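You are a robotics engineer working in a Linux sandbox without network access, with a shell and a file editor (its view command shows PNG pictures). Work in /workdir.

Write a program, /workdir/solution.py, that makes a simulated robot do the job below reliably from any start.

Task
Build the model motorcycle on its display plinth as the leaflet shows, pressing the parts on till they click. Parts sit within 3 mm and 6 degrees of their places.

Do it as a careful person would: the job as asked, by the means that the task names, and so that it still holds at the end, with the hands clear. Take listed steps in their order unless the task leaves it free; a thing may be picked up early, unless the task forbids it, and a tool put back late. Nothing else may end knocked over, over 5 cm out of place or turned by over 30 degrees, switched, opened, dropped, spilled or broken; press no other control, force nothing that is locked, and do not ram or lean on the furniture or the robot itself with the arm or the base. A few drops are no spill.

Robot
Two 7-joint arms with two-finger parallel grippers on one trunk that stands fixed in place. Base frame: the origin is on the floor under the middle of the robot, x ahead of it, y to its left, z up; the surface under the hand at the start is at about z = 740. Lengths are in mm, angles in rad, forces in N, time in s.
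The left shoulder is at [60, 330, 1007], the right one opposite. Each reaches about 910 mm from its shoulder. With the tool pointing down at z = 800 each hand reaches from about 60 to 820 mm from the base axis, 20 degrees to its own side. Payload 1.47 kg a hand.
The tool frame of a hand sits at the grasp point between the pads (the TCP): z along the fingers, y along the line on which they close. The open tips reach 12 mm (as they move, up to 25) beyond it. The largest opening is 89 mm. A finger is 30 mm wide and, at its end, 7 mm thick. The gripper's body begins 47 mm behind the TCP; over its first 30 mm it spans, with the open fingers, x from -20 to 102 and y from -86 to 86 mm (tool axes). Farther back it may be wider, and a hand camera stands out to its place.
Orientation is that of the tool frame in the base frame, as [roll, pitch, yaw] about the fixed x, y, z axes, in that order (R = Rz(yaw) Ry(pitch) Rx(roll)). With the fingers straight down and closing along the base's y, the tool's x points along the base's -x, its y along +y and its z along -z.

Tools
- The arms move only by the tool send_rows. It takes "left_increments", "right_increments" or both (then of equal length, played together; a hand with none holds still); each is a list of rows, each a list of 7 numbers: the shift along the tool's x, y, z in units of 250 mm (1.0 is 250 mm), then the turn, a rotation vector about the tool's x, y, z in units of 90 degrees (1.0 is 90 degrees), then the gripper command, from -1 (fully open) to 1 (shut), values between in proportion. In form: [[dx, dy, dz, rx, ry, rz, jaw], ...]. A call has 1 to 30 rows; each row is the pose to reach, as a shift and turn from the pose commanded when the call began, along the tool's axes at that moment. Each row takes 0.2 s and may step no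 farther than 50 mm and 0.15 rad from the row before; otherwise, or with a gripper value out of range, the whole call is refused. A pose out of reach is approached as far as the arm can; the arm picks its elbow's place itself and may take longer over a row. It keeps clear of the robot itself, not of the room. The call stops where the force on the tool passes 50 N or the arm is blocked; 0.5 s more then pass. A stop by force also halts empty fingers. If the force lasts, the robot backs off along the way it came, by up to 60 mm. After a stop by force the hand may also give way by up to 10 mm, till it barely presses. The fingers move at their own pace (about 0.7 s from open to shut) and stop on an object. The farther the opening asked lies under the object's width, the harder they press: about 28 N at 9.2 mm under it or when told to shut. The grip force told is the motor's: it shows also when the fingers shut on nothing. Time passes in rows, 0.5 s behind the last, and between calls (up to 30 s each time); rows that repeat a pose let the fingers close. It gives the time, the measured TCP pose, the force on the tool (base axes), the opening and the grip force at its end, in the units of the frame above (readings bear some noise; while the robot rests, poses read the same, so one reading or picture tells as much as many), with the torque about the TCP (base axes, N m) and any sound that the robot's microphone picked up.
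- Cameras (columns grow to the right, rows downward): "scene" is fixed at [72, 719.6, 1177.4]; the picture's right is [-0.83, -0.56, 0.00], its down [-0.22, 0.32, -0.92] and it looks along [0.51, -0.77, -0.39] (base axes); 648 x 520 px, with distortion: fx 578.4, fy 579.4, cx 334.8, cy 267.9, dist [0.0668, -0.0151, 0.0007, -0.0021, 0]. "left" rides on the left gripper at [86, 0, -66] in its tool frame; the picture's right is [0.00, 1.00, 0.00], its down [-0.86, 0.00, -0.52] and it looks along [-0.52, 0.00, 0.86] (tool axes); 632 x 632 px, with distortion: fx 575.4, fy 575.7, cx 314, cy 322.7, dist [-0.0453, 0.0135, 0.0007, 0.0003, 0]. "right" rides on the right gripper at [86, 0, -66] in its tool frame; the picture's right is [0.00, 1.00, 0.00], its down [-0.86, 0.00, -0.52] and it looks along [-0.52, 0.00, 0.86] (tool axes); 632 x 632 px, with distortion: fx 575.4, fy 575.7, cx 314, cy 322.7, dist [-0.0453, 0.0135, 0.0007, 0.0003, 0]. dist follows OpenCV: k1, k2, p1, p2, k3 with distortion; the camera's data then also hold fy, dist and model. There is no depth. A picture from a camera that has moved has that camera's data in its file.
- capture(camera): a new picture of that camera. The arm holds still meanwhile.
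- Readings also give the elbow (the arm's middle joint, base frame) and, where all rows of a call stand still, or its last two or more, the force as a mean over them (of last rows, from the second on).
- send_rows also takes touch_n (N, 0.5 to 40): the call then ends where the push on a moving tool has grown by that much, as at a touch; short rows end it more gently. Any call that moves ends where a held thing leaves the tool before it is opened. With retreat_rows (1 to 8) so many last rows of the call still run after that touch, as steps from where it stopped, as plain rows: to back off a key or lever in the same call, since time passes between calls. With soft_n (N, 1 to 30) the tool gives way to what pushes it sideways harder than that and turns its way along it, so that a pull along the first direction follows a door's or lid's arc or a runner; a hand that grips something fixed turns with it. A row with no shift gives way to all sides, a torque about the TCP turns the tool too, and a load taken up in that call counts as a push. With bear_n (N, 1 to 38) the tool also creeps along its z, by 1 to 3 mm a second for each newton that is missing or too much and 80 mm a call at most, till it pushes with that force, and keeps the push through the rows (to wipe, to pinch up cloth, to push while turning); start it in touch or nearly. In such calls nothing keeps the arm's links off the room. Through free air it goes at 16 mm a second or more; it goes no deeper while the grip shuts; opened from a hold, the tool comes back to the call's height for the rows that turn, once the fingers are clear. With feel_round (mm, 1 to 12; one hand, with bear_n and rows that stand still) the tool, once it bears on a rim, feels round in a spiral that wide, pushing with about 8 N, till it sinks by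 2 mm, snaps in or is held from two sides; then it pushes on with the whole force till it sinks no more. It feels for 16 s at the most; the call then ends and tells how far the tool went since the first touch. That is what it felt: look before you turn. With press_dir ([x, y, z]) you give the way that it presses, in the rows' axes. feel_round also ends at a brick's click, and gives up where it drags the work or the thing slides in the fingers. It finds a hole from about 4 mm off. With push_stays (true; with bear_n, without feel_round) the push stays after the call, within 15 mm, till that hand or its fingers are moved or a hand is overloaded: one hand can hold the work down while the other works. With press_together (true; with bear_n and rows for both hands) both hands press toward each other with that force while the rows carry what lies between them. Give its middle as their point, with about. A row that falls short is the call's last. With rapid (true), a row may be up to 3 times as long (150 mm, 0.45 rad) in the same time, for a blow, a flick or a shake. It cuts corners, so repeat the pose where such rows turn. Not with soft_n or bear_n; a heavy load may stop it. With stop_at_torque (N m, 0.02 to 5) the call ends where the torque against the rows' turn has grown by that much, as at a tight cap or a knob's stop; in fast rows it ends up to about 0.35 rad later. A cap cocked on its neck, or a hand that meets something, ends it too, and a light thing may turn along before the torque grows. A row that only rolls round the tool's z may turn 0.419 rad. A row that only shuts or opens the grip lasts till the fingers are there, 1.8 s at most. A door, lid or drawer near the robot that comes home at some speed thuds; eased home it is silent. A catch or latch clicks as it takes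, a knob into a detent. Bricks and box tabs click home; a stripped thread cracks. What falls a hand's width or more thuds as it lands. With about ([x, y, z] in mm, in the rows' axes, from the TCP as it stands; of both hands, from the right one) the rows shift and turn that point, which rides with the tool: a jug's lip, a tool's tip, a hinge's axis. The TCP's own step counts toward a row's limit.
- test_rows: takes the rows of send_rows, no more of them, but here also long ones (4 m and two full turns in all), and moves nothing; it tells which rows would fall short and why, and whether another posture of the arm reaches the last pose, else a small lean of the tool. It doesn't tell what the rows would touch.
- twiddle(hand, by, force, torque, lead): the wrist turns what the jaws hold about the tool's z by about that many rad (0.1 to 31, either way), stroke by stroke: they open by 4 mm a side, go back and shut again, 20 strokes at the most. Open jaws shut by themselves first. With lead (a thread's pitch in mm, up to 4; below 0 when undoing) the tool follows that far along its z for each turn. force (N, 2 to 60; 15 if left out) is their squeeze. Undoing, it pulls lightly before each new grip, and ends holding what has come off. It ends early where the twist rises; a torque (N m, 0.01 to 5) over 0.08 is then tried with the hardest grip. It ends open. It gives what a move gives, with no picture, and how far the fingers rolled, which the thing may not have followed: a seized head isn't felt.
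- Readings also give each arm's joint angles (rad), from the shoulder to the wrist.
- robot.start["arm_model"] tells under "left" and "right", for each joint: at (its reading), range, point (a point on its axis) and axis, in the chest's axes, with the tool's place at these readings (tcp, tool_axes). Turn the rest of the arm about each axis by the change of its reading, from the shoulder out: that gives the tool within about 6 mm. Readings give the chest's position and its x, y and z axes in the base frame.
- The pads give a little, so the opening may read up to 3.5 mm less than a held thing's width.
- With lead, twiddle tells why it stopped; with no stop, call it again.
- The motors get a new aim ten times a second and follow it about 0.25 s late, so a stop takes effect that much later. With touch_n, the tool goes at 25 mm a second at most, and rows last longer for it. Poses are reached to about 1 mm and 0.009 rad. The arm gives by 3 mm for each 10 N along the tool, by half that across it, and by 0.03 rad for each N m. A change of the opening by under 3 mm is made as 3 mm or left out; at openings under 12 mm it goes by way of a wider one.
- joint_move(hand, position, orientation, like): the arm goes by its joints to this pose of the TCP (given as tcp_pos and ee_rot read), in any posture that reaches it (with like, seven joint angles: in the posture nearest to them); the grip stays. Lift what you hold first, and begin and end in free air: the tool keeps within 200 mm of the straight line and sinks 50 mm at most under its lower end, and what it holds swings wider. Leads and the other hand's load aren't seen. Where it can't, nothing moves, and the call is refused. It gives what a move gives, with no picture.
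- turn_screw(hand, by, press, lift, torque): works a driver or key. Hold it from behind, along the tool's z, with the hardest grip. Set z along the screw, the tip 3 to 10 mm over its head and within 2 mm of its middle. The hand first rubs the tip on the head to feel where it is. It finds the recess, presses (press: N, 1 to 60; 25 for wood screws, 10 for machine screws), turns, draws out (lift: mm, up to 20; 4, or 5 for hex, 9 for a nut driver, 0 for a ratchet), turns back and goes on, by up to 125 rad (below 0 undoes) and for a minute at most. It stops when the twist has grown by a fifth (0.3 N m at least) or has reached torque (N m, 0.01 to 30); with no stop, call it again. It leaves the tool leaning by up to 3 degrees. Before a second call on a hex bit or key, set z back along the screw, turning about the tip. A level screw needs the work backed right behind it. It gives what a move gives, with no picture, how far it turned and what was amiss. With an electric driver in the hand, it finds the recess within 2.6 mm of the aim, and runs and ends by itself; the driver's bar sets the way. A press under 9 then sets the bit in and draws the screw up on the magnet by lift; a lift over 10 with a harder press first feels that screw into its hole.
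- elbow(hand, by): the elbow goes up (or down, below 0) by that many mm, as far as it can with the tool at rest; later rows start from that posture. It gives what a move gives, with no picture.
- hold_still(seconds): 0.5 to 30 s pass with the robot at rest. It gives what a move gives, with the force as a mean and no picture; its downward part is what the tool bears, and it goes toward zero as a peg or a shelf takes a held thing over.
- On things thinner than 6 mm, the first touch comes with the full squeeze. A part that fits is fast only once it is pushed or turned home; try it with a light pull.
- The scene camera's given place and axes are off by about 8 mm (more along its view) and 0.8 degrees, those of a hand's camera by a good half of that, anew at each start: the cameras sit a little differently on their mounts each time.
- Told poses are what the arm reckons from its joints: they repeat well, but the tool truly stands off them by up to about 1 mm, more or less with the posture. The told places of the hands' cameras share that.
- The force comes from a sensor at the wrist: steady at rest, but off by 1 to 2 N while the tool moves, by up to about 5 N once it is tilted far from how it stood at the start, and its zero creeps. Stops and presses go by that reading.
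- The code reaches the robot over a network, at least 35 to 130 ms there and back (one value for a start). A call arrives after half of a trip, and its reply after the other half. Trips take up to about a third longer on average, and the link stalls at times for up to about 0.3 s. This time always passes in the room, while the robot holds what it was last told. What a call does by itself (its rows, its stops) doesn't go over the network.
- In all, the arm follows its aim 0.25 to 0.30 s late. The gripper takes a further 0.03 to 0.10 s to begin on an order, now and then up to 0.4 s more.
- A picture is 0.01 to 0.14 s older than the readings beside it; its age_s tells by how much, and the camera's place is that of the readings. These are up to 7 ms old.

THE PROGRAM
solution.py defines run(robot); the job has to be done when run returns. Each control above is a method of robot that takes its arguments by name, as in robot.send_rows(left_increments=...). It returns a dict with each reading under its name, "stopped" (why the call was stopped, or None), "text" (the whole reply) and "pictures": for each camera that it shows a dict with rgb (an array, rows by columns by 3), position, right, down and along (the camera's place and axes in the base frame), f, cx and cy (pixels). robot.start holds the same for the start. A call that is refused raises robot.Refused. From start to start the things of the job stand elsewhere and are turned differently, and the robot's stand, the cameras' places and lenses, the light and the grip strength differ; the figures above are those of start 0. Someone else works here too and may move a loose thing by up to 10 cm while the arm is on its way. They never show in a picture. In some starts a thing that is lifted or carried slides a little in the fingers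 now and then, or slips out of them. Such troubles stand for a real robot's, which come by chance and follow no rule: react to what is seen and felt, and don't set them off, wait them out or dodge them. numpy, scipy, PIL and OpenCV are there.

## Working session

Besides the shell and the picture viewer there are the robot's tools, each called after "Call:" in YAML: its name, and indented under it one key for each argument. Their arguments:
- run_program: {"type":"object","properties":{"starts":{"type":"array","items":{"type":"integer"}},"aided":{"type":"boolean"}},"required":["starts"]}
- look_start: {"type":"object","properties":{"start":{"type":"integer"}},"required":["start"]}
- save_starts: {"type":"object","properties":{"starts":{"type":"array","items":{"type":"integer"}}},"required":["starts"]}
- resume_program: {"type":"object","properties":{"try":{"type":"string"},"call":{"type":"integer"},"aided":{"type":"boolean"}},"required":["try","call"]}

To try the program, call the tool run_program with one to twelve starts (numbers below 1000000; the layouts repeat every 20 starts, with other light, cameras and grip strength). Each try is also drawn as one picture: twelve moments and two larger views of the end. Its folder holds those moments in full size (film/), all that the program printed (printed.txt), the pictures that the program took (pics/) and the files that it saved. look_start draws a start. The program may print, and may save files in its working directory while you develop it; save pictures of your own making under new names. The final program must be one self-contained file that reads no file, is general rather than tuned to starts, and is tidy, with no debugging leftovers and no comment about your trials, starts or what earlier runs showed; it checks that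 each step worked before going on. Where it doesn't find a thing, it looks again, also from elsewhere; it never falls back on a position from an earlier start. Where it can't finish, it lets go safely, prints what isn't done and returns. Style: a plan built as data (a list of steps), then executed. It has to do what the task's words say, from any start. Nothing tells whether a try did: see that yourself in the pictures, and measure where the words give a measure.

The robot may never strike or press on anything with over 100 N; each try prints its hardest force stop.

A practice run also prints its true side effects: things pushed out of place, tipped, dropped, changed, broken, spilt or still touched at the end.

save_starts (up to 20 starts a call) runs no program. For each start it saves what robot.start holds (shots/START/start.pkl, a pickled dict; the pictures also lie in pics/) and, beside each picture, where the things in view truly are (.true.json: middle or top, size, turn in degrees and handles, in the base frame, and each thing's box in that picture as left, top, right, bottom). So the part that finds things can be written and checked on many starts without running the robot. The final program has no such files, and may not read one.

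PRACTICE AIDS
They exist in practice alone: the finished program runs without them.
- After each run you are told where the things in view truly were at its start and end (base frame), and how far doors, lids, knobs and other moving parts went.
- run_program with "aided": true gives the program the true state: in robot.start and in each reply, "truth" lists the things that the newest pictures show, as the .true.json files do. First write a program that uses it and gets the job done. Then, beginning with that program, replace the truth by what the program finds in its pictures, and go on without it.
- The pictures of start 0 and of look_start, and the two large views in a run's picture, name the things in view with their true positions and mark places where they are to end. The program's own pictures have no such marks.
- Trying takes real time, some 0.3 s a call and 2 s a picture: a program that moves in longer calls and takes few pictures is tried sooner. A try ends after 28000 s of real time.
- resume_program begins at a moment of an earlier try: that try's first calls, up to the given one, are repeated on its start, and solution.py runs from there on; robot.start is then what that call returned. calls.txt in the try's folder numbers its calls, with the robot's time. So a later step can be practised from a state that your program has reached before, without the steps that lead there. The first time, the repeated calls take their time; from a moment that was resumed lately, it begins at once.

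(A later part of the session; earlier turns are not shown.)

```bash
cd /workdir; cat src/e_scene.py src/g_job.py
```

```text
# ---------------------------------------------------------------- the scene

COARSE = ((24, 12), (14, 6), (7, 3), (4, 1.4), (3, 0.8))    # (pixels searched, pixels of doubt) for each round of a fit
FINE = COARSE[2:]
ARM_DOUBT = (0.5, 0.5, 0.5, 0.0012, 0.0012, 0.0012)
SURE, LIKELY, MAYBE, ABSENT = 0.72, 0.52, 0.42, 0.3         # scores of a fit
FIN_WORTH = 0.25                                            # one cooling fin looks like the next, so they count for less


class Thing:
    """A rigid body. Its pose is in the board's frame, in its base's once it is mounted, or in the tool's while it is held."""

    def __init__(self, name, solids, T, twins=(np.eye(4),)):
        self.name, self.shape, self.home, self.pose, self.twins = name, Shape(solids), T, T, twins
        self.hand = self.base = None
        self.known, self.fast, self.picks, self.finned = True, False, [], 'fins' in self.shape.paints
        self.score = self.seen = self.misses = self.pokes = self.alarms = 0

    @property
    def place(self):
        return self.hand.tool @ self.pose if self.hand else self.base.pose @ self.pose if self.base else self.pose

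    @property
    def shown(self):
        return self.known and (not self.base or self.base.known)

    @property
    def evidence(self):
        return max(0.01, self.score - ABSENT) * np.sqrt(self.seen)

    @property
    def middle(self):
        return apply(self.place, self.shape.middle)

    def turns(self, anyhow):
        """The ways in which the thing may lie: on a flat top, or anyhow."""
        step = np.clip(500 / self.shape.radius, *((14, 22) if anyhow else (2, 12)))
        tilts = [np.eye(4)] + self.shape.rests(self.twins)
        if anyhow:
            z, ups = np.linspace(1, -1, int(41000 / step ** 2)), [Z]
            angle = 2.4 * np.arange(len(z))
            for up in np.c_[np.sqrt(1 - z * z) * np.cos(angle), np.sqrt(1 - z * z) * np.sin(angle), z]:
                if (np.array(self.twins)[:, :3, :3] @ up @ np.transpose(ups)).max() < np.cos(np.radians(0.7 * step)):
                    ups.append(up)
            tilts += [inv(facing(up)) for up in ups]
        return [turn(Z, a) @ T for T in tilts for a in np.arange(0, 360, step)]


def loose(thing, doubt):
    """The freedom of a thing to shift, and to turn about its middle."""
    return shift(apply(thing.pose, thing.shape.middle)), doubt


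def camera(view):
    return inv(view.hand.mean_site) @ view.told @ view.error @ view.hand.mount


class Scene:
    def __init__(self):
        self.board, self.plinth = Thing('board', BOARD, np.eye(4)), Thing('plinth', PLINTH, np.eye(4))
        self.things = [self.board, self.plinth] + [Thing('stand', solids, np.eye(4)) for solids in STANDS]
        self.leaflet = Shape(LEAFLET)
        self.floors = [(Shape(TABLE), np.eye(4)), (self.board.shape, np.eye(4))]

    def in_view(self, view):
        """The known things that may show in a picture, with their poses in the camera's frame."""
        back, shown = inv(camera(view)), {}
        for thing in self.things:
            T = inv(view.hand.mount) @ thing.pose if thing.hand is view.hand else back @ thing.place
            centre = apply(T, thing.shape.middle)
            if thing.shown and np.abs(centre[:2]).max() < 0.6 * centre[2] + 1.2 * thing.shape.radius:
                shown[thing] = T
        return shown

    def covers(self, view, shown):
        fingers = gripper(inv(view.hand.mount), view.width, FINGER_SHADOW)[:2]
        tool, width = view.other
        other = gripper(inv(tool @ view.hand.mount), width, FINGER_SHADOW) if np.linalg.norm(tool[:3, 3]) < 300 else []
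        return [(thing.shape, T) for thing, T in shown.items()] + fingers + other

    def fit(self, views, free, levels=FINE, doubt=ARM_DOUBT, calibrate=False, only=None):
        """Moves the free things, and the cameras a little, till the models' edges lie on those in the pictures.

        free maps a thing to (frame, doubt): how far it may shift and turn along that frame's axes. With calibrate,
        the place of the camera on the hand and that of the board are found too. Each thing gets a score, the
        share of its edges that the pictures bear out, and the number of its edge points that were seen."""
        hand = views[0].hand
        doubts = {**{view: doubt for view in views}, **{thing: d for thing, (_, d) in free.items()}}
        if calibrate:
            doubts.update(site=(20, 20, 10, 0.01, 0.01, 0.05), mount=(6, 6, 8, 0.01, 0.01, 0.01))
        slot = {key: slice(6 * k, 6 * k + 6) for k, key in enumerate(doubts)}
        stiff = np.concatenate(list(doubts.values())).clip(1e-5) ** -2.0
        total = np.zeros(len(stiff))
        for reach, spread in levels:
            found = []
            for view in views:
                shown = self.in_view(view)
                covers, far = self.covers(view, shown), 150 + 2.0 * abs(camera(view)[2, 3])
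                for thing, T in shown.items():
                    if only and thing not in only:
                        continue
                    pick, pixels, normal, slope = view.edges(thing.shape, T, covers, 8 if thing is self.board else 3.5, coarse=spread > 2)
                    points = apply(T, thing.shape.points[pick])
                    near = points[:, 2] < far
                    if near.sum() < 4:
                        continue
                    frames = {}
                    if thing in free:
                        frames[thing] = 1, T @ inv(thing.pose) @ free[thing][0]
                    if thing.base in free:
                        frames[thing.base] = 1, inv(camera(view)) @ free[thing.base][0]
                    if thing.hand is not view.hand:
                        frames[view] = -1, inv(view.hand.mount)
                    if calibrate:
                        frames.update(site=(1, inv(camera(view))), mount=(-1, np.eye(4)))
                    J = np.zeros((near.sum(), len(stiff)))
                    for key, (sign, frame) in frames.items():
                        pull = sign * slope[near] @ frame[:3, :3]
                        J[:, slot[key]] = np.c_[pull, np.cross(apply(inv(frame), points[near]), pull)]
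                    worth = np.where(thing.shape.paint[pick[near]] == 'fins', FIN_WORTH, 1)
                    found.append((thing, J, *view.steps(pixels[near], normal[near], reach), worth))
            for thing in only or self.things:
                thing.score, thing.seen = 0.0, 0
            if not found:
                return
            J, where, strength = (np.vstack([entry[k] for entry in found]) for k in (1, 2, 3))
            change = np.zeros(len(stiff))
            for _ in range(6):
                offset, weight = match(where, strength, J @ change, spread)
                weighted = J.T * weight / (4 * spread ** 2 + 1)
                change = np.linalg.solve(weighted @ J + np.diag(stiff), weighted @ offset - stiff * total)
            total += change
            for view in views:
                view.error = view.error @ from_twist(change[slot[view]])
            for thing, (frame, _) in free.items():
                thing.pose = frame @ from_twist(change[slot[thing]]) @ inv(frame) @ thing.pose
            if calibrate:
                hand.site = hand.mean_site = hand.mean_site @ from_twist(change[slot['site']])
                hand.mount = hand.mount @ from_twist(change[slot['mount']])
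        weight = match(where, strength, J @ change, 1.2)[1]
        owner = np.concatenate([[id(entry[0])] * len(entry[1]) for entry in found])
        worth = np.concatenate([entry[4] for entry in found])
        for thing in {entry[0] for entry in found}:
            mine = worth * (owner == id(thing))
            thing.score, thing.seen = weight @ mine / (mine.sum() + 5) / 0.8, mine.sum()

    def search(self, views, shape, starts, half, cell, count=6, frame=np.eye(4)):
        """The likeliest poses of a shape that isn't known yet: one of the starts, shifted by up to half along the frame's axes.

        The edges in each picture are drawn out through a grid of cells, through which the shape's own edges are then slid."""
        hull = shape.vertices[ConvexHull(shape.vertices).vertices]
        corners = np.vstack([(apply(T, hull).min(0), apply(T, hull).max(0)) for T in starts])
        steps = np.round(np.divide(half, cell)).astype(int)
        origin, window = corners.min(0) - steps * cell, 2 * steps + 1
        counts = (np.ptp(corners, axis=0) / cell).astype(int) + window + 1
        layer = origin + np.moveaxis(np.indices([*counts[:2], 1]), 0, -1)[:, :, 0] * cell
        volumes = []
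        for view in views:
            back = inv(camera(view)) @ frame
            scale = view.f[0] / max(80, apply(back, corners.mean(0))[2])
            maps = np.round(100 * self.unexplained(view, 0.5 * cell * scale)).astype(np.int8)
            maps[:, 0, 0] = 0
            volume = np.zeros((8, counts[2], *counts[:2]), np.int8)
            for k in range(counts[2]):
                pixels = view.project(apply(back, layer + k * cell * Z))
                u, v = np.moveaxis(np.where(view.inside(pixels)[..., None], pixels + 0.5, 0).astype(int), -1, 0)
                volume[:, k] = maps[:, v, u]
            volume = np.lib.stride_tricks.sliding_window_view(volume, np.roll(window, 1), (1, 2, 3))
            volumes.append((view, back, np.clip(shape.radius * scale / 8, 4, 20), volume))
        found = []
        for T in starts:
            total = np.zeros(np.roll(window, 1), np.float32)
            for view, back, spacing, volume in volumes:
                pick, _, normal, _ = view.edges(shape, back @ T, [(shape, back @ T)], spacing, -400)
                i, j, k = np.round((apply(T, shape.points[pick]) - origin) / cell - steps).astype(int).T
                total += volume[direction(normal), k, i, j].sum(0, dtype=np.int32) * spacing
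            k, i, j = np.unravel_index(total.argmax(), total.shape)
            found.append((total.max(), shift(((i, j, k) - steps) * cell) @ T))
        chosen = []
        for _, T in sorted(found, key=lambda entry: -entry[0])[:40 * count]:
            if len(chosen) < count and all(shape.clearance(apply(inv(U) @ T, hull)).max() > 1.2 * cell for U in chosen):
                chosen.append(T)
        return chosen

    def unexplained(self, view, slack):
        """The picture's edges as evidence for or against a thing that isn't known yet: none on the edges of known things, little on their faces."""
        weight = np.ones(view.size[::-1], np.float32)
        shown = self.in_view(view)
        covers, maps = self.covers(view, shown), view.ridges(slack) - 0.2
        for k, (shape, T) in enumerate(covers):
            if shape not in (self.board.shape, self.plinth.shape):
                for corners in shape.corners:
                    rim = cv2.convexHull(view.project(apply(T, corners)).astype(np.int32))
                    cv2.fillConvexPoly(weight, rim, 0.4 if k < len(shown) else 0)
        known = np.zeros(maps.shape, np.uint8)
        for shape, T in covers:
            _, pixels, normal, _ = view.edges(shape, T, covers, 2)
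            for near in (-1, 0, 1):
                known[(direction(normal) + near) % 8, pixels[:, 1].astype(int), pixels[:, 0].astype(int)] = 1
        disc = np.ones((2 * round(slack) + 7,) * 2, np.uint8)
        return maps * weight * [1 - cv2.dilate(mask, disc) for mask in known]

    def credible(self, thing, views, maps):
        """Whether a thing can be where it seems: resting on something, inside nothing, and with edges of its own."""
        body, others = [(thing.shape, thing.pose)], self.obstacles(thing)
        inner = np.resize(thing.shape.centres, (len(thing.shape.cloud) // 8, 3))
        points = apply(thing.pose, np.r_[thing.shape.cloud, inner])
        if (gap(body, self.floors) < -3.5 or gap(body, self.floors + others) > 3.5 or thing.middle[1] > 160
                or sum((shape.clearance(apply(inv(T), points), 2) < -2.5).mean() for shape, T in others) > 0.04):
            return False
        own = []
        for view, evidence in zip(views, maps):
            covers = self.covers(view, self.in_view(view))
            _, pixels, normal, _ = view.edges(thing.shape, inv(camera(view)) @ thing.pose, covers)
            own += list(evidence[direction(normal), pixels[:, 1].astype(int), pixels[:, 0].astype(int)] != 0)
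        return sum(own) > 20 + 0.25 * len(own)

    def heights(self, margin):
        """A map of the highest thing within the margin, in cells of 4 mm, from -800 to 800 mm."""
        grid = np.zeros((400, 400), np.float32)
        grid[:, 232:] = 90
        grid[95:305] = np.maximum(grid[95:305], np.clip((np.arange(400) * 4 - 800 - 130) * 336 / 180, 0, 330))
        for thing in self.things[1:]:
            if thing.known and not thing.hand:
                points = apply(thing.place, thing.shape.cloud)
                np.maximum.at(grid, tuple(np.clip(points[:, :2] / 4 + 200, 0, 399).astype(int).T), points[:, 2])
        return cv2.dilate(grid, cv2.getStructuringElement(cv2.MORPH_ELLIPSE, (2 * int(margin / 4) + 1,) * 2))

    def lifts(self, bodies, poses, margin=14, lowest=0):
        """By how much the bodies, carried to each of the poses, have to be raised to just pass over everything."""
        cloud = np.vstack([apply(T, shape.cloud[::3]) for shape, T in bodies])
        points = np.array([apply(T, cloud) for T in poses])
        i, j = np.moveaxis(np.clip(points[..., :2] / 4 + 200, 0, 399).astype(int), -1, 0)
        return (self.heights(margin)[i, j].clip(lowest) - points[..., 2]).max(1)

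    def obstacles(self, but=None):
        things = [thing for thing in self.things[1:] if thing.shown and thing is not but and not thing.hand]
        return [(thing.shape, thing.place) for thing in things] + [(self.leaflet, np.eye(4))]


# ---------------------------------------------------------------- moving about and looking

BOARD_TOP = 746
LAID_DOUBT = (3, 3, 0.2, 0.003, 0.003, 0.05)
LOOSE_DOUBT = (6, 6, 6, 0.15, 0.15, 0.15)
PLINTH_DOUBT = (1.5, 1.5, 0.05, 0.0005, 0.0005, 0.005)
SEATED_DOUBT = (1.5, 1.5, 1, 0.02, 0.02, 0.02)


class Bench:
    """The two hands over the board: how they get about, and how they find things."""

    def __init__(self, robot):
        self.link, self.scene = Link(robot), Scene()
        self.hands = self.left, self.right = Hand(self.link, 'left'), Hand(self.link, 'right')
        self.left.other, self.right.other = self.right, self.left
        self.parts = {step.name: Thing(step.name, step.solids, shift(*step.laid, 0), step.twins) for step in PLAN}
        self.scene.things += self.parts.values()

    # ------------------------------------------------------------ getting about

    def route(self, hand, goal):
        """A path that leads over everything to the goal, or above it; None if the arm can't go it."""
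        start, other = hand.tool, hand.other.bodies(hand.other.tool)
        lowest = 20 if all(thing.known for thing in self.scene.things) else 115
        joints = hand.follow(line(start, goal), hand.read('joint angles'))
        extras = sorted((0, 360, -360), key=lambda extra: abs(extra + (0 if joints is None else hand.spin * np.degrees(joints[6]))))
        for clear, extra in product((30, 15) if hand.load else (15,), extras):
            direct = [start] + line(start, goal, 10, extra)
            need = (self.scene.lifts(hand.bodies(np.eye(4)), direct, 14, lowest) + clear).clip(0)
            lift = (need - 6 * np.abs(np.subtract.outer(*[np.arange(len(need))] * 2))).max(1)
            raised = [shift(0, 0, h) @ T for h, T in zip(lift, direct)]
            path = line(start, raised[0]) if lift[0] > 1 else []
            for T, after in zip(raised[1:], raised[2:] + [None]):
                if after is None or len(line(path[-1] if path else start, after, 45)) > 1:
                    path.append(T)
            path += line(raised[-1], shift(0, 0, need[-1]) @ goal, 25)
            if all(gap(hand.bodies(T), other) > 10 for T in path) and hand.can_go(path):
                return path
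        return None

    def travel(self, hand, goal):
        """Goes to the goal, or as far above it as things demand: straight, or by way of an easy posture."""
        easy = inv(hand.site) @ shift(400, hand.sign * 300, BOARD_TOP + 280) @ facing(-Z, X)
        for detour in (None, easy, pose(goal[:3, :3], easy[:3, 3]), 'by the joints'):
            if detour is not None: log('swing', hand.side, tw(goal), isinstance(detour, str))  #dev
            if isinstance(detour, str):
                hand.unwind(easy)
            elif detour is not None:
                self.take_route(hand, detour)
            if self.take_route(hand, goal):
                return
        raise Trouble(f'the {hand.side} hand does not get to where it is needed')

    def take_route(self, hand, goal):
        path = self.route(hand, goal)
        if path and 'force' in (hand.send(path) or ''):
            raise Trouble(f'the {hand.side} hand met something on its way')
        return bool(path) and near(hand.tool, path[-1], 4, 4)

    def approach(self, hand, goal, back):
        """Goes from above to the goal, the last stretch along the tool and feeling its way."""
        if hand.go(goal @ shift(0, 0, -back), 18) or hand.go(goal, 5, touch_n=6) and apart(hand.tool, goal)[0] > 2.5:
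            raise Trouble(f'the {hand.side} hand touched something too early')

    def withdraw(self, hand, back=55):
        """Draws the fingers back; a load goes straight up, lest it hook on the model."""
        hand.go(shift(0, 0, back) @ hand.tool if hand.load else hand.tool @ shift(0, 0, -back), 15)

    def park(self, hand):
        """Takes a hand out of the other's way, with its fingers down."""
        if hand.sign * hand.told[1, 3] < 400 or hand.tool[2, 3] < 230:
            spot = apply(inv(hand.site), (360, hand.sign * 440, BOARD_TOP + 260))
            self.travel(hand, shift(spot) @ facing(-Z, hand.tool[:3, 0] + 0.5 * Y))

    def aim(self, hand, point, distance, yaw, lean):
        """The tool's pose, turned and leant from straight down, from which the camera looks at a point."""
        R = turn(Z, yaw) @ turn(Y, lean) @ DOWN
        return shift(point - apply(R @ hand.mount, (0, 0, distance))) @ R

    def face(self, hand, point, yaw, lean):
        """Brings the camera to look at a point about like this, as the arm's reach allows."""
        inward = unit((hand.shoulder - point) * [1, 1, 0])
        goals = [self.aim(hand, point + nearer * inward, 300, yaw + by, lean) for nearer in range(0, 200, 40) for by in (0, 30, -30)]
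        goals = list(islice((goal for goal in goals if hand.reaches(goal, 15)), 3)) or goals[-1:]
        if not any(self.take_route(hand, goal) for goal in goals):
            self.travel(hand, goals[0])

    # ------------------------------------------------------------ looking

    def look(self, hand, free, view=None):
        """Takes a picture, fits the free things to it and corrects the hand's idea of its own place."""
        view, things = view or hand.view(), self.scene.things
        self.scene.fit([view], {}, COARSE[1:])
        self.scene.fit([view], free, COARSE[1:], only=[thing for thing in things if thing in free or thing.base in free])
        hand.site, hand.last_look = view.told @ inv(camera(view) @ inv(hand.mount)), (view.told, view.error)
        return view

    def views_of(self, point, distance, count=3):
        """Pictures of a point from several sides."""
        hand = min(self.hands, key=lambda hand: np.linalg.norm(point - hand.shoulder) + 300 * bool(hand.load))
        self.park(hand.other)
        if not hand.load:
            hand.set_jaw(OPEN)
        views, yaw = [], np.degrees(np.arctan2(-hand.tool[1, 0], -hand.tool[0, 0]))
        for by, lean in ((0, 25), (0, -10), (80, 10), (-80, 10), (140, 0), (-140, 0), (70, 30), (-70, 30), (180, 25), (0, 40)):
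            goals = [self.aim(hand, point, distance + farther, yaw + by, lean) for farther in range(0, 200, 20)]
            lifts = self.scene.lifts(hand.bodies(np.eye(4)), goals) + 15
            if len(views) < count and self.take_route(hand, goals[lifts.clip(0).argmin()]):
                views.append(hand.view())
        if views:
            self.scene.fit(views, {})
        return views

    def find_board(self, hand):
        """Finds the plinth, and by it the board: in the first picture, or else from other places."""
        scene = self.scene
        for spot in (None, (380, 100), (380, -60), (460, 220), (300, 100)):
            if spot:
                hand.other.go(inv(hand.other.site) @ shift(340, -hand.sign * 440, BOARD_TOP + 330) @ DOWN)
                hand.go(inv(hand.site) @ shift(spot[0], hand.sign * spot[1], BOARD_TOP + 330) @ DOWN)
            view = hand.view(None if spot else self.link.robot.start['pictures'][hand.side])
            for thing in scene.things:
                thing.known = False
            starts = [shift(570, 0, BOARD_TOP) @ turn(Z, a) for a in range(-120, -59, 2)]
            hand.site = hand.mean_site = scene.search([view], scene.plinth.shape, starts, (200, 320, 0), 3)[0]
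            for thing in scene.things:
                thing.known = True
            scene.fit([view], {}, COARSE, calibrate=True, only=scene.things[:2])
            log('board', hand.side, spot, tw(hand.site), scene.plinth.score, scene.plinth.seen, scene.board.score)  #dev
            if scene.plinth.score > MAYBE:
                return view
            hand.site, hand.mean_site, hand.mount = np.eye(4), np.eye(4), hand.told_mount
        raise Trouble('the plinth is not to be seen')

    def calibrate(self, hand, view):
        """Looks at the hand's half of the board from several sides, to learn how the camera sits and what is where."""
        scene, views = self.scene, [view]
        centre, end = hand.shoulder[0].clip(-170, 170), -hand.sign * 330
        for x, yaw, lean in ((centre, 90, 30), (end, 90, 0), (centre, 180, 20), (end, 240, 25), (centre, 270, 0)):
            with suppress(Trouble):
                self.face(hand, np.array([x, -75, 20]), 90 + hand.sign * yaw, lean)
                views.append(hand.view())
                scene.fit(views, {}, COARSE[1:], calibrate=True, only=scene.things[:2])
        if len(views) < 4:
            raise Trouble(f'the {hand.side} hand cannot look the board over')
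        scene.fit(views, {part: loose(part, (0.5, 0.5, 0.1, 0.001, 0.001, 0.01)) for part in self.parts.values()}, calibrate=True)
        log('cal', hand.side, tw(inv(hand.told_mount) @ hand.mount), tw(hand.site))  #dev
        return views

    def survey(self):
        first = [self.find_board(hand) for hand in self.hands]
        views = []
        for hand, view in reversed(list(zip(self.hands, first))):
            self.park(hand.other)
            views += self.calibrate(hand, view)
        self.scene.fit(views, {}, FINE[-1:])
        log('survey', {p.name: round(float(p.score), 2) for p in self.parts.values() if p.score < 0.7}); save(self, 'cal', views)  #dev
        for part in self.parts.values():
            part.known = part.score > LIKELY

    def exposed(self):
        """The parts that no clipped part has built in yet."""
        return list(takewhile(lambda part: not part.fast, reversed(self.parts.values())))

    def notice_missing(self, parts):
        """Checks that the last picture showed those of the parts that it should have shown. Each alarm raises the bar for the next."""
        missing = [part for part in parts if part.seen > 40 and part.score < ABSENT - 0.15 * part.alarms and not part.hand]
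        for part in missing:
            part.pose, part.base, part.known = part.place, None, False
            part.alarms += 1
        if missing:
            raise Trouble(f'the {missing[0].name} is no longer where it was')

    def best_fit(self, views, thing, starts, freedom, odds=lambda: 1):
        """Fits a thing from several starting poses and keeps the best, weighted by its odds (0 to 1); returns its merit."""
        best, only = (0, 0, 0, thing.pose), [other for other in self.scene.things if thing in (other, other.base)]
        tries = [(T, COARSE) for T in starts]
        if thing.finned:
            tries += [(T @ shift(0, 0, k * FIN_PITCH / 2), FINE[1:]) for T in starts[:4] for k in range(-4, 5)]
        thing.known = True
        for thing.pose, levels in tries:
            self.scene.fit(views, {thing: freedom()}, levels, doubt=np.zeros(6), only=only)
            if thing.evidence > best[0] and (merit := thing.evidence * odds()) > best[0]:
                best = merit, thing.score, thing.seen, thing.pose
        merit, thing.score, thing.seen, thing.pose = best
        return merit

    def recognise(self, views, thing, spot, half, anyhow, former):
        """Puts a thing where it fits the pictures best, within half of the spot or about its former pose; returns its score."""
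        scene, shape, thing.known = self.scene, thing.shape, False
        rise = scene.heights(half + shape.radius / 2)[tuple((spot[:2] / 4 + 200).astype(int))].clip(10, 190) / 2 if anyhow else 0
        starts = [shift(*(spot - apply(T, shape.middle))[:2], rise - 3 - apply(T, shape.vertices)[:, 2].min()) @ T
                  for T in thing.turns(anyhow) if thing is not scene.plinth or T[2, 2] > 0.999]
        cell = max(half / 40, 2, shape.radius / 12 if anyhow else min(4, shape.radius / 25))
        found = scene.search(views, shape, starts, (half, half, max(rise, 3)), cell, 30 if anyhow else 12)
        maps = [scene.unexplained(view, 1) for view in views]
        self.best_fit(views, thing, found + [former], lambda: loose(thing, LOOSE_DOUBT),
                      lambda: scene.credible(thing, views, maps) * (1 if thing.pose[2, 2] > 0.99 else 0.93))
        log('recognise', thing.name, half, anyhow, len(starts), thing.score, thing.middle, thing.pose[2, :3])  #dev
        thing.known = thing.score > MAYBE
        return thing.score

    def locate(self, thing):
        """Looks for a thing that isn't where it was: first about there, then farther and farther away. A find is checked from near."""
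        former, last = thing.pose, thing.middle * [1, 1, 0]
        spots = [last] + sorted(map(np.array, product(range(-480, 481, 240), (-180, 50), [0])), key=lambda spot: np.linalg.norm(spot - last))
        best = LIKELY, None
        for spot, ways in [(last, (False, True))] + [(spot, [anyhow]) for anyhow in (False, True) for spot in spots[1:]]:
            views = self.views_of(spot + 20 * Z, 340)
            save(self, 'locate ' + thing.name, views)  #dev
            for anyhow in ways:
                if len(views) > 1 and self.recognise(views, thing, spot, 140, anyhow, former) > MAYBE:
                    find = thing.middle
                    close = self.views_of(find, 140 + 1.4 * thing.shape.radius) or views
                    save(self, 'close ' + thing.name, close)  #dev
                    for in_any_way in (False, True):
                        if self.recognise(close, thing, find, 14, in_any_way, former) > SURE:
                            shot(self, close[0], 'found ' + thing.name, [thing])  #dev
                            return
                        best = max(best, (thing.score, thing.pose), key=lambda entry: entry[0])
                thing.known = False
            if best[1] is not None and (best[0] > LIKELY + 0.1 or spot is spots[-1]):
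                thing.pose, thing.known = best[1], True
                log('recognised at last', best[0])  #dev
                return
        raise Stuck(f'the {thing.name} is nowhere to be seen')
```

```bash
cd /workdir/dev; cat build.py hooks.py lib.py ed.py t1.py x3.py ev.sh
```

```text
import glob,sys
def source(): return ''.join(open(f).read() for f in sorted(glob.glob('/workdir/src/*.py')))
if __name__=='__main__':
    s=source()
    if 'final' in sys.argv: s=''.join(l for l in s.splitlines(True) if not l.rstrip().endswith('#dev')).replace('view = self.look(hand, {part: loose','self.look(hand, {part: loose').replace('view = self.look(hand, {plinth','self.look(hand, {plinth')
    else: s+=open('/workdir/dev/hooks.py').read()+''.join('\n'+open(f).read() for f in sys.argv[1:])
    open('/workdir/solution.py','w').write(s.rstrip()+'\n')

# ---- development hooks
import os, sys, time, pickle, resource, copy
np.set_printoptions(precision=2, suppress=True, linewidth=200)
DEV = dict(n=0, clock=0, shots=0, out=None, saves=0, quiet=False)
def tw(T): return np.round(to_twist(T) * [1, 1, 1, 57.296, 57.296, 57.296], 2)
def log(*a):
    if DEV['out'] is None: DEV['out'] = open('log.txt', 'w')
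    a = [round(float(x), 2) if isinstance(x, (float, np.floating)) else x for x in a]
    print(f"{DEV['n']} {DEV['clock']:.0f}s", *[str(x).replace('np.float64', '') for x in a], file=DEV['out'], flush=True)
def overlay(scene, view, zoom=1, box=None, g=0.6, hot=()):
    im = ((view.rgb[..., ::-1] / 255.) ** g * 255).astype(np.uint8)
    x0, y0, x1, y1 = box or (0, 0, *view.size)
    A = np.array([[zoom, 0, (0.5 - x0) * zoom - 0.5], [0, zoom, (0.5 - y0) * zoom - 0.5]])
    im = cv2.warpAffine(im, A, (int((x1 - x0) * zoom), int((y1 - y0) * zoom)), flags=cv2.INTER_CUBIC)
    shown = scene.in_view(view); covers = scene.covers(view, shown)
    for th, T in shown.items():
        uv = view.edges(th.shape, T, covers, max(1.5, 4 / zoom))[1]
        for u in uv @ A[:, :2].T + A[:, 2]: cv2.circle(im, (int(round(u[0])), int(round(u[1]))), 0 if zoom < 1.4 else 1, (0, 0, 255) if th.hand or th in hot else (0, 255, 0), -1)
    return im
class Spy:
    def __init__(s, robot): s.r = robot; s.start = robot.start; s.Refused = robot.Refused
    def __getattr__(s, k):
        f = getattr(s.r, k)
        def call(**kw):
            r = f(**kw); DEV['n'] += 1; DEV['clock'] = r.get('clock', DEV['clock'])
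            if k == 'test_rows':
                if 'fall short' in r['text']: log('   short', list(kw)[0][:5], len(list(kw.values())[0]), r['text'].replace('\n', ' ')[:330])
                return r
            odd = {a: (b[:230] if isinstance(b, str) else b) for a, b in r.items() if not a.startswith(('left_', 'right_', 'chest', 'stopped in', 'stops so far')) and a not in ('text', 'clock', 'pictures', 'truth', 'taken') and b is not None and 'joints allow' not in a}
            if 'changed by as much' in odd.get('stopped', ''): odd['stopped'] = 'touch'
            if odd and odd != {'stopped': 'touch'}: log('   call', k, {a: b for a, b in kw.items() if 'incr' not in a and a != 'press_dir'}, odd)
            return r
        return call
def snapshot(job, views=()):
    def keep(v):
        d = {k: x for k, x in v.__dict__.items() if k not in ('smooth', 'rgb', 'hand')}
        return dict(d, side=v.hand.side, jpg=cv2.imencode('.jpg', np.ascontiguousarray(v.rgb[..., ::-1]), [1, 97, cv2.IMWRITE_JPEG_SAMPLING_FACTOR, cv2.IMWRITE_JPEG_SAMPLING_FACTOR_444])[1])
    start = job.link.robot.start
    return dict(n=DEV['n'], hands=[dict({k: v for k, v in h.__dict__.items() if k not in ('link', 'other')}, load=h.load and h.load.name) for h in job.hands],
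        plinth=job.scene.plinth.pose, views=[keep(v) for v in views], sounds=job.link.sounds,
        parts={k: {a: (b.side if a == 'hand' and b else bool(b) if a == 'base' else b) for a, b in p.__dict__.items() if a != 'shape'} for k, p in job.parts.items()},
        start=dict(start, pictures={k: dict(p, rgb=np.zeros((8, 8, 3), np.uint8)) for k, p in start['pictures'].items()}),
        reply={k: v for k, v in job.link.reply.items() if k != 'pictures'})
def save(job, tag, views=()):
    if DEV['quiet']: return
    DEV['saves'] += 1; name = f"s{DEV['saves']:03d}_{tag.replace(' ', '_')}.pkl"; pickle.dump(snapshot(job, views), open(name, 'wb'))
    if len(views) != 1: log('== saved', name, 'cpu', round(time.process_time()), 'MB', resource.getrusage(0).ru_maxrss // 1024)
def shot(job, view, tag, hot=()): save(job, 'v ' + tag, [view])
class Offline:
    start = None; Refused = Exception
def load(path, robot=Offline, job=None):
    st = pickle.load(open(path, 'rb')); spy = Spy(robot); spy.start = st['start']; DEV['n'] = st['n']
    job = job or Job(spy); job.link.reply = st['reply']; job.link.sounds = st['sounds']; job.link.robot = spy
    for h, d in zip(job.hands, st['hands']): h.__dict__.update(d); h.load = job.parts.get(h.load)
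    job.scene.plinth.pose = st['plinth']
    for k, d in st['parts'].items():
        p = job.parts[k]; p.__dict__.update(d); p.base = job.scene.plinth if p.base else None
        if p.hand: p.hand = job.hands[p.hand == 'right']
    views = []
    for d in st['views']:
        v = View(dict(st['start']['pictures'][d['side']], rgb=cv2.imdecode(d['jpg'], 1)[..., ::-1])); v.__dict__.update(d); v.hand = job.hands[d['side'] == 'right']; views.append(v)
    return job, views
import sys,glob,time,pickle,os,json; sys.path.insert(0,'/workdir/dev')
for _f in sorted(glob.glob('/workdir/src/*.py'))+['/workdir/dev/hooks.py']: exec(compile(open(_f).read(),_f,'exec'))
import vis
DEV['out']=sys.stdout; DEV['quiet']=True
STEP={s.name:s for s in PLAN}
class Fake:
    Refused=KeyError
    def __init__(s,n): s.start=pickle.load(open(f'/workdir/shots/{n}/start.pkl','rb'))
def truth(n):
    T={}
    for f in glob.glob(f'/workdir/shots/{n}/pics/*.true.json'):
        d=json.load(open(f)); d=d if isinstance(d,list) else d.get('things',d)
        for t in d: T[t['name']]=t
    return T
def true_site(n):
    f=truth(n%20)['main frame']; return shift(*f['centre'][:2],746)@turn(Z,f['yaw'])@shift(111.8,123,0)
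def ed(f,*pairs):
    p='/workdir/src/'+f+'.py' if '/' not in f else f; s=open(p).read()
    for a,b in zip(pairs[::2],pairs[1::2]):
        if isinstance(a,tuple):
            i=s.index(a[0]); j=s.index(a[1],i+1) if a[1] else len(s); s=s[:i]+b+s[j:]
        else:
            assert s.count(a)==1,(s.count(a),a); s=s.replace(a,b)
    open(p,'w').write(s)
from v import *
fs=sorted(glob.glob('/workdir/runs/045_start138/s*found_exhaust.pkl')); print(fs[:2])
job,(v,)=load(fs[0]); p=job.parts['exhaust']; print(tw(p.pose),p.score)
t=time.time(); P=pinches(p.shape); print(len(P),time.time()-t)
opts=[g for g in P if slant(p.pose@g.tool)<42]; print(len(opts))
from collections import Counter
print(Counter((round(g.width/3)*3) for g in opts))
R=[(job.room(p.pose,g,p),g) for g in opts[::5]]; R.sort(key=lambda e:-e[0])
for r,g in R[:12]: print(round(r,1),round(g.width,1),tw(p.pose@g.tool),g.tool[:3,3],clear_of(p.shape,g))
cv2.imwrite('/tmp/a.png',overlay(job.scene,v,1.3))
def run(robot):
    import glob
    job,_=load(glob.glob('/workdir/runs/042_start131/s*_v_saddle_after.pkl')[0],robot)
    step=next(s for s in PLAN if s.name=='saddle'); part=job.parts['saddle']; part.pose=step.seat
    for k in range(4):
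        job.poke(step); log(job.link.sounds)
#!/bin/bash
# notable events of runs
for d in "$@"; do echo "=== $d"; grep -a "TROUBLE\|swing\|handover\|recognise\|slid?\|pop\|offered\|call .*stopped\|thud\|NOTE\|put down\|END" $d/log.txt | grep -av "slid? [0-9.]* \(1\.0\|0\.9\)" | cut -c1-${W:-190} | head -${N:-30}; done
```

```bash
cd /workdir/dev; python t1.py; cat v.py; grep -a -n "exhaust" /workdir/runs/045_start138/log.txt | head -40 | cut -c1-200
```

```text
['/workdir/runs/045_start138/s047_v_found_exhaust.pkl', '/workdir/runs/045_start138/s050_v_found_exhaust.pkl']
[-47.46 -41.29  27.88 124.84   6.17   7.07] 0.7393446737026479
7227 0.31223583221435547
300
Counter({18: 106, 6: 87, 27: 67, 51: 24, 9: 12, 15: 4})
-1.9 49.6 [ -44.35  -64.09   47.1  -123.19  107.85   18.89] [ 1.2  28.89  7.91] True
-2.5 6.5 [ -55.33  -63.41   51.78 -144.67  -10.1    -0.68] [-9.37 32.    3.26] True
-2.5 6.5 [ -68.71  -65.08   51.13 -144.67  -10.1    -0.68] [-22.87  32.     3.26] True
-2.8 6.5 [ -62.48  -64.98   52.39 -142.91   -4.03  -19.5 ] [-16.62  33.17   3.26] False
-2.8 26.0 [ -55.48  -65.58   37.78 -144.33  -16.06   18.31] [-10.47  21.76  13.  ] True
-2.9 5.5 [   7.86  -55.21   38.55 -144.67  -10.1    -0.68] [53.63 18.44 12.33] True
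-3.4 49.6 [ -46.21  -51.47   53.09  130.78 -115.98   14.4 ] [ 1.2  26.52 -5.99] True
-4.0 5.5 [   3.76  -56.25   39.21 -144.33  -16.06   18.31] [49.47 19.46 12.26] True
-4.3 5.5 [   6.66  -55.7    38.93 -142.91   -4.03  -19.5 ] [52.4  19.   12.35] True
-6.2 5.5 [   3.25  -53.17   34.66 -144.67  -10.1    -0.68] [49.13 13.94 12.3 ] True
-7.6 5.5 [  -1.02  -52.76   33.13 -142.91   -4.03  -19.5 ] [44.87 12.32 12.29] True
-9 26.0 [ -51.17  -64.64   36.84 -144.33  -16.06   18.31] [-6.13 20.6  13.33] True
from lib import *
def find(run,k):
    return glob.glob(f'/workdir/runs/{run}/s{int(k):03d}_*.pkl')[0]
def show(items,zoom=1,box=None,cols=2,raw=False):
    ims=[]; job=None
    for run,k,*which in items:
        job,views=load(find(run,k),job=job)
        for i,v in enumerate(views):
            if which and i not in which: continue
            im=overlay(job.scene,v,zoom,box); cv2.putText(im,f'{run[4:]} {os.path.basename(find(run,k))[1:-4]}',(4,14),0,0.45,(0,255,255),1); ims.append(im)
    vis.mosaic(ims,cols)
if __name__=='__main__':
    a=sys.argv[1:]; zoom=float(os.environ.get('Z',1)); box=eval(os.environ.get('B','None')); items=[]
    for x in a:
        if '_' in x: run=x
        else: items.append((run,*map(int,x.split(','))))
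    show(items,zoom,box,int(os.environ.get('C',2)))
def crop(job,v,part,size=320,pad=1.15,lines=True):
    T=job.scene.in_view(v).get(part)
    if T is None: return None
    uv=v.project(apply(T,part.shape.vertices)); c=(uv.min(0)+uv.max(0))/2; r=np.ptp(uv,axis=0).max()/2*pad
    if not v.inside(c): return None
    box=(c[0]-r,c[1]-r,c[0]+r,c[1]+r)
    if lines: return overlay(job.scene,v,size/(2*r),box)
    th=job.scene.things; job.scene.things=[]; im=overlay(job.scene,v,size/(2*r),box); job.scene.things=th; return im
def rect(job,v,part,o,u,w,ur,wr,k=10,g=0.6,tick=5):
    """rectified picture of the plane through o with axes u (right), w (up) in the part's frame"""
    T=job.scene.in_view(v)[part]; a=np.arange(ur[0],ur[1],1/k); b=np.arange(wr[1],wr[0],-1/k)
    P=np.asarray(o,float)+a[None,:,None]*np.asarray(u,float)+b[:,None,None]*np.asarray(w,float)
    im=cv2.remap(((v.rgb[...,::-1]/255.)**g*255).astype(np.uint8),v.project(apply(T,P)).astype(np.float32),None,cv2.INTER_CUBIC)
    for x in range(int(np.ceil(ur[0]/tick))*tick,int(ur[1]),tick):
        c=int((x-ur[0])*k); cv2.line(im,(c,0),(c,8),(0,0,255)); cv2.putText(im,str(x),(c-8,20),0,0.35,(0,0,255))
        for y in range(int(np.ceil(wr[0]/tick))*tick,int(wr[1]),tick): cv2.circle(im,(c,int((wr[1]-y)*k)),1,(0,0,255),-1)
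    for y in range(int(np.ceil(wr[0]/tick))*tick,int(wr[1]),tick):
        c=int((wr[1]-y)*k); cv2.putText(im,str(y),(1,c+4),0,0.35,(0,0,255))
    return im
def row(ims):
    h=max(i.shape[0] for i in ims); return np.hstack([np.pad(i,((0,h-i.shape[0]),(0,4),(0,0))) for i in ims])
def sheet(*rows):
    rows=[row(r) for r in rows]; w=max(r.shape[1] for r in rows); cv2.imwrite('/tmp/a.png',np.vstack([np.pad(r,((0,4),(0,w-r.shape[1]),(0,0))) for r in rows]))
J=[None]
def get(run,k,name,i=0):
    J[0],vs=load(find(run,k),job=J[0]); return J[0],vs[i],J[0].parts[name]
127:154 185s ##### exhaust 0
157:183 221s TROUBLE the exhaust does not sit in its place
161:196 232s == saved s037_locate_exhaust.pkl cpu 33 MB 255
162:196 232s recognise exhaust 140 False 365 0.37 [-40.98 -27.74  76.35] [-0.12 -0.11  0.99]
163:196 232s recognise exhaust 140 True 5512 0.48 [-69.22 122.92  57.79] [-0.19 -0.37  0.91]
185:226 272s == saved s038_close_exhaust.pkl cpu 73 MB 255
186:226 272s recognise exhaust 14 False 365 0.52 [-49.37 -20.1   79.29] [-0.1  -0.08  0.99]
187:226 272s recognise exhaust 14 True 5512 0.42 [-88.83 144.93  95.28] [-0.45 -0.27 -0.85]
191:241 314s == saved s039_locate_exhaust.pkl cpu 100 MB 260
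192:241 314s recognise exhaust 140 False 365 0.47 [-120.74  -84.26    5.84] [ 0.07  0.93 -0.36]
193:252 330s == saved s040_close_exhaust.pkl cpu 103 MB 260
194:252 330s recognise exhaust 14 False 365 0.37 [-110.89  -71.71   30.03] [-0.02 -0.13  0.99]
195:252 330s recognise exhaust 14 True 5512 0.39 [-106.54  -61.8    34.43] [-0.08  0.09  0.99]
196:263 368s == saved s041_locate_exhaust.pkl cpu 130 MB 260
197:263 368s recognise exhaust 140 False 365 0.66 [-114.07  -71.86   29.58] [ 0.04 -0.22  0.98]
198:274 384s == saved s042_close_exhaust.pkl cpu 133 MB 260
199:274 384s recognise exhaust 14 False 365 0.39 [-97.9  -62.28  27.77] [ 0.   -0.03  1.  ]
200:274 384s recognise exhaust 14 True 5512 0.47 [-101.88  -59.28   31.57] [0.14 0.16 0.98]
202:284 417s == saved s043_locate_exhaust.pkl cpu 159 MB 260
203:284 417s recognise exhaust 140 False 365 0.47 [-45.51 -22.62  73.79] [-0.24  0.    0.97]
211:300 431s == saved s044_close_exhaust.pkl cpu 163 MB 260
212:300 431s recognise exhaust 14 False 365 0.36 [-41.63 -26.88  71.72] [-0.03 -0.13  0.99]
213:300 431s recognise exhaust 14 True 5512 0.62 [-61.83 -34.46  21.91] [ 0.04 -0.71  0.7 ]
215:300 431s ##### exhaust 1
216:300 431s TROUBLE there is no way to take the exhaust
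220:313 470s == saved s045_locate_exhaust.pkl cpu 191 MB 272
221:313 470s recognise exhaust 140 False 365 0 [-61.83 -34.46  21.91] [ 0.04 -0.71  0.7 ]
222:313 470s recognise exhaust 140 True 5512 0.74 [-43.63 -71.08  13.67] [ 0.07  0.8  -0.59]
223:322 506s == saved s046_close_exhaust.pkl cpu 228 MB 272
224:322 506s recognise exhaust 14 False 365 0 [-43.63 -71.08  13.67] [ 0.07  0.8  -0.59]
225:322 506s recognise exhaust 14 True 5512 0.74 [-43.43 -71.72  15.37] [ 0.05  0.82 -0.57]
226:322 506s ##### exhaust 2
227:322 506s TROUBLE there is no way to take the exhaust
231:335 544s == saved s048_locate_exhaust.pkl cpu 256 MB 272
232:335 544s recognise exhaust 140 False 365 0.73 [-43.63 -71.14  13.64] [ 0.1   0.8  -0.59]
233:344 554s == saved s049_close_exhaust.pkl cpu 259 MB 272
234:344 554s recognise exhaust 14 False 365 0.62 [-43.52 -70.32  11.12] [ 0.11  0.69 -0.71]
235:344 554s recognise exhaust 14 True 5512 0.73 [-43.46 -71.73  15.39] [ 0.05  0.82 -0.57]
236:344 554s ##### exhaust 3
237:344 554s TROUBLE there is no way to take the exhaust
```

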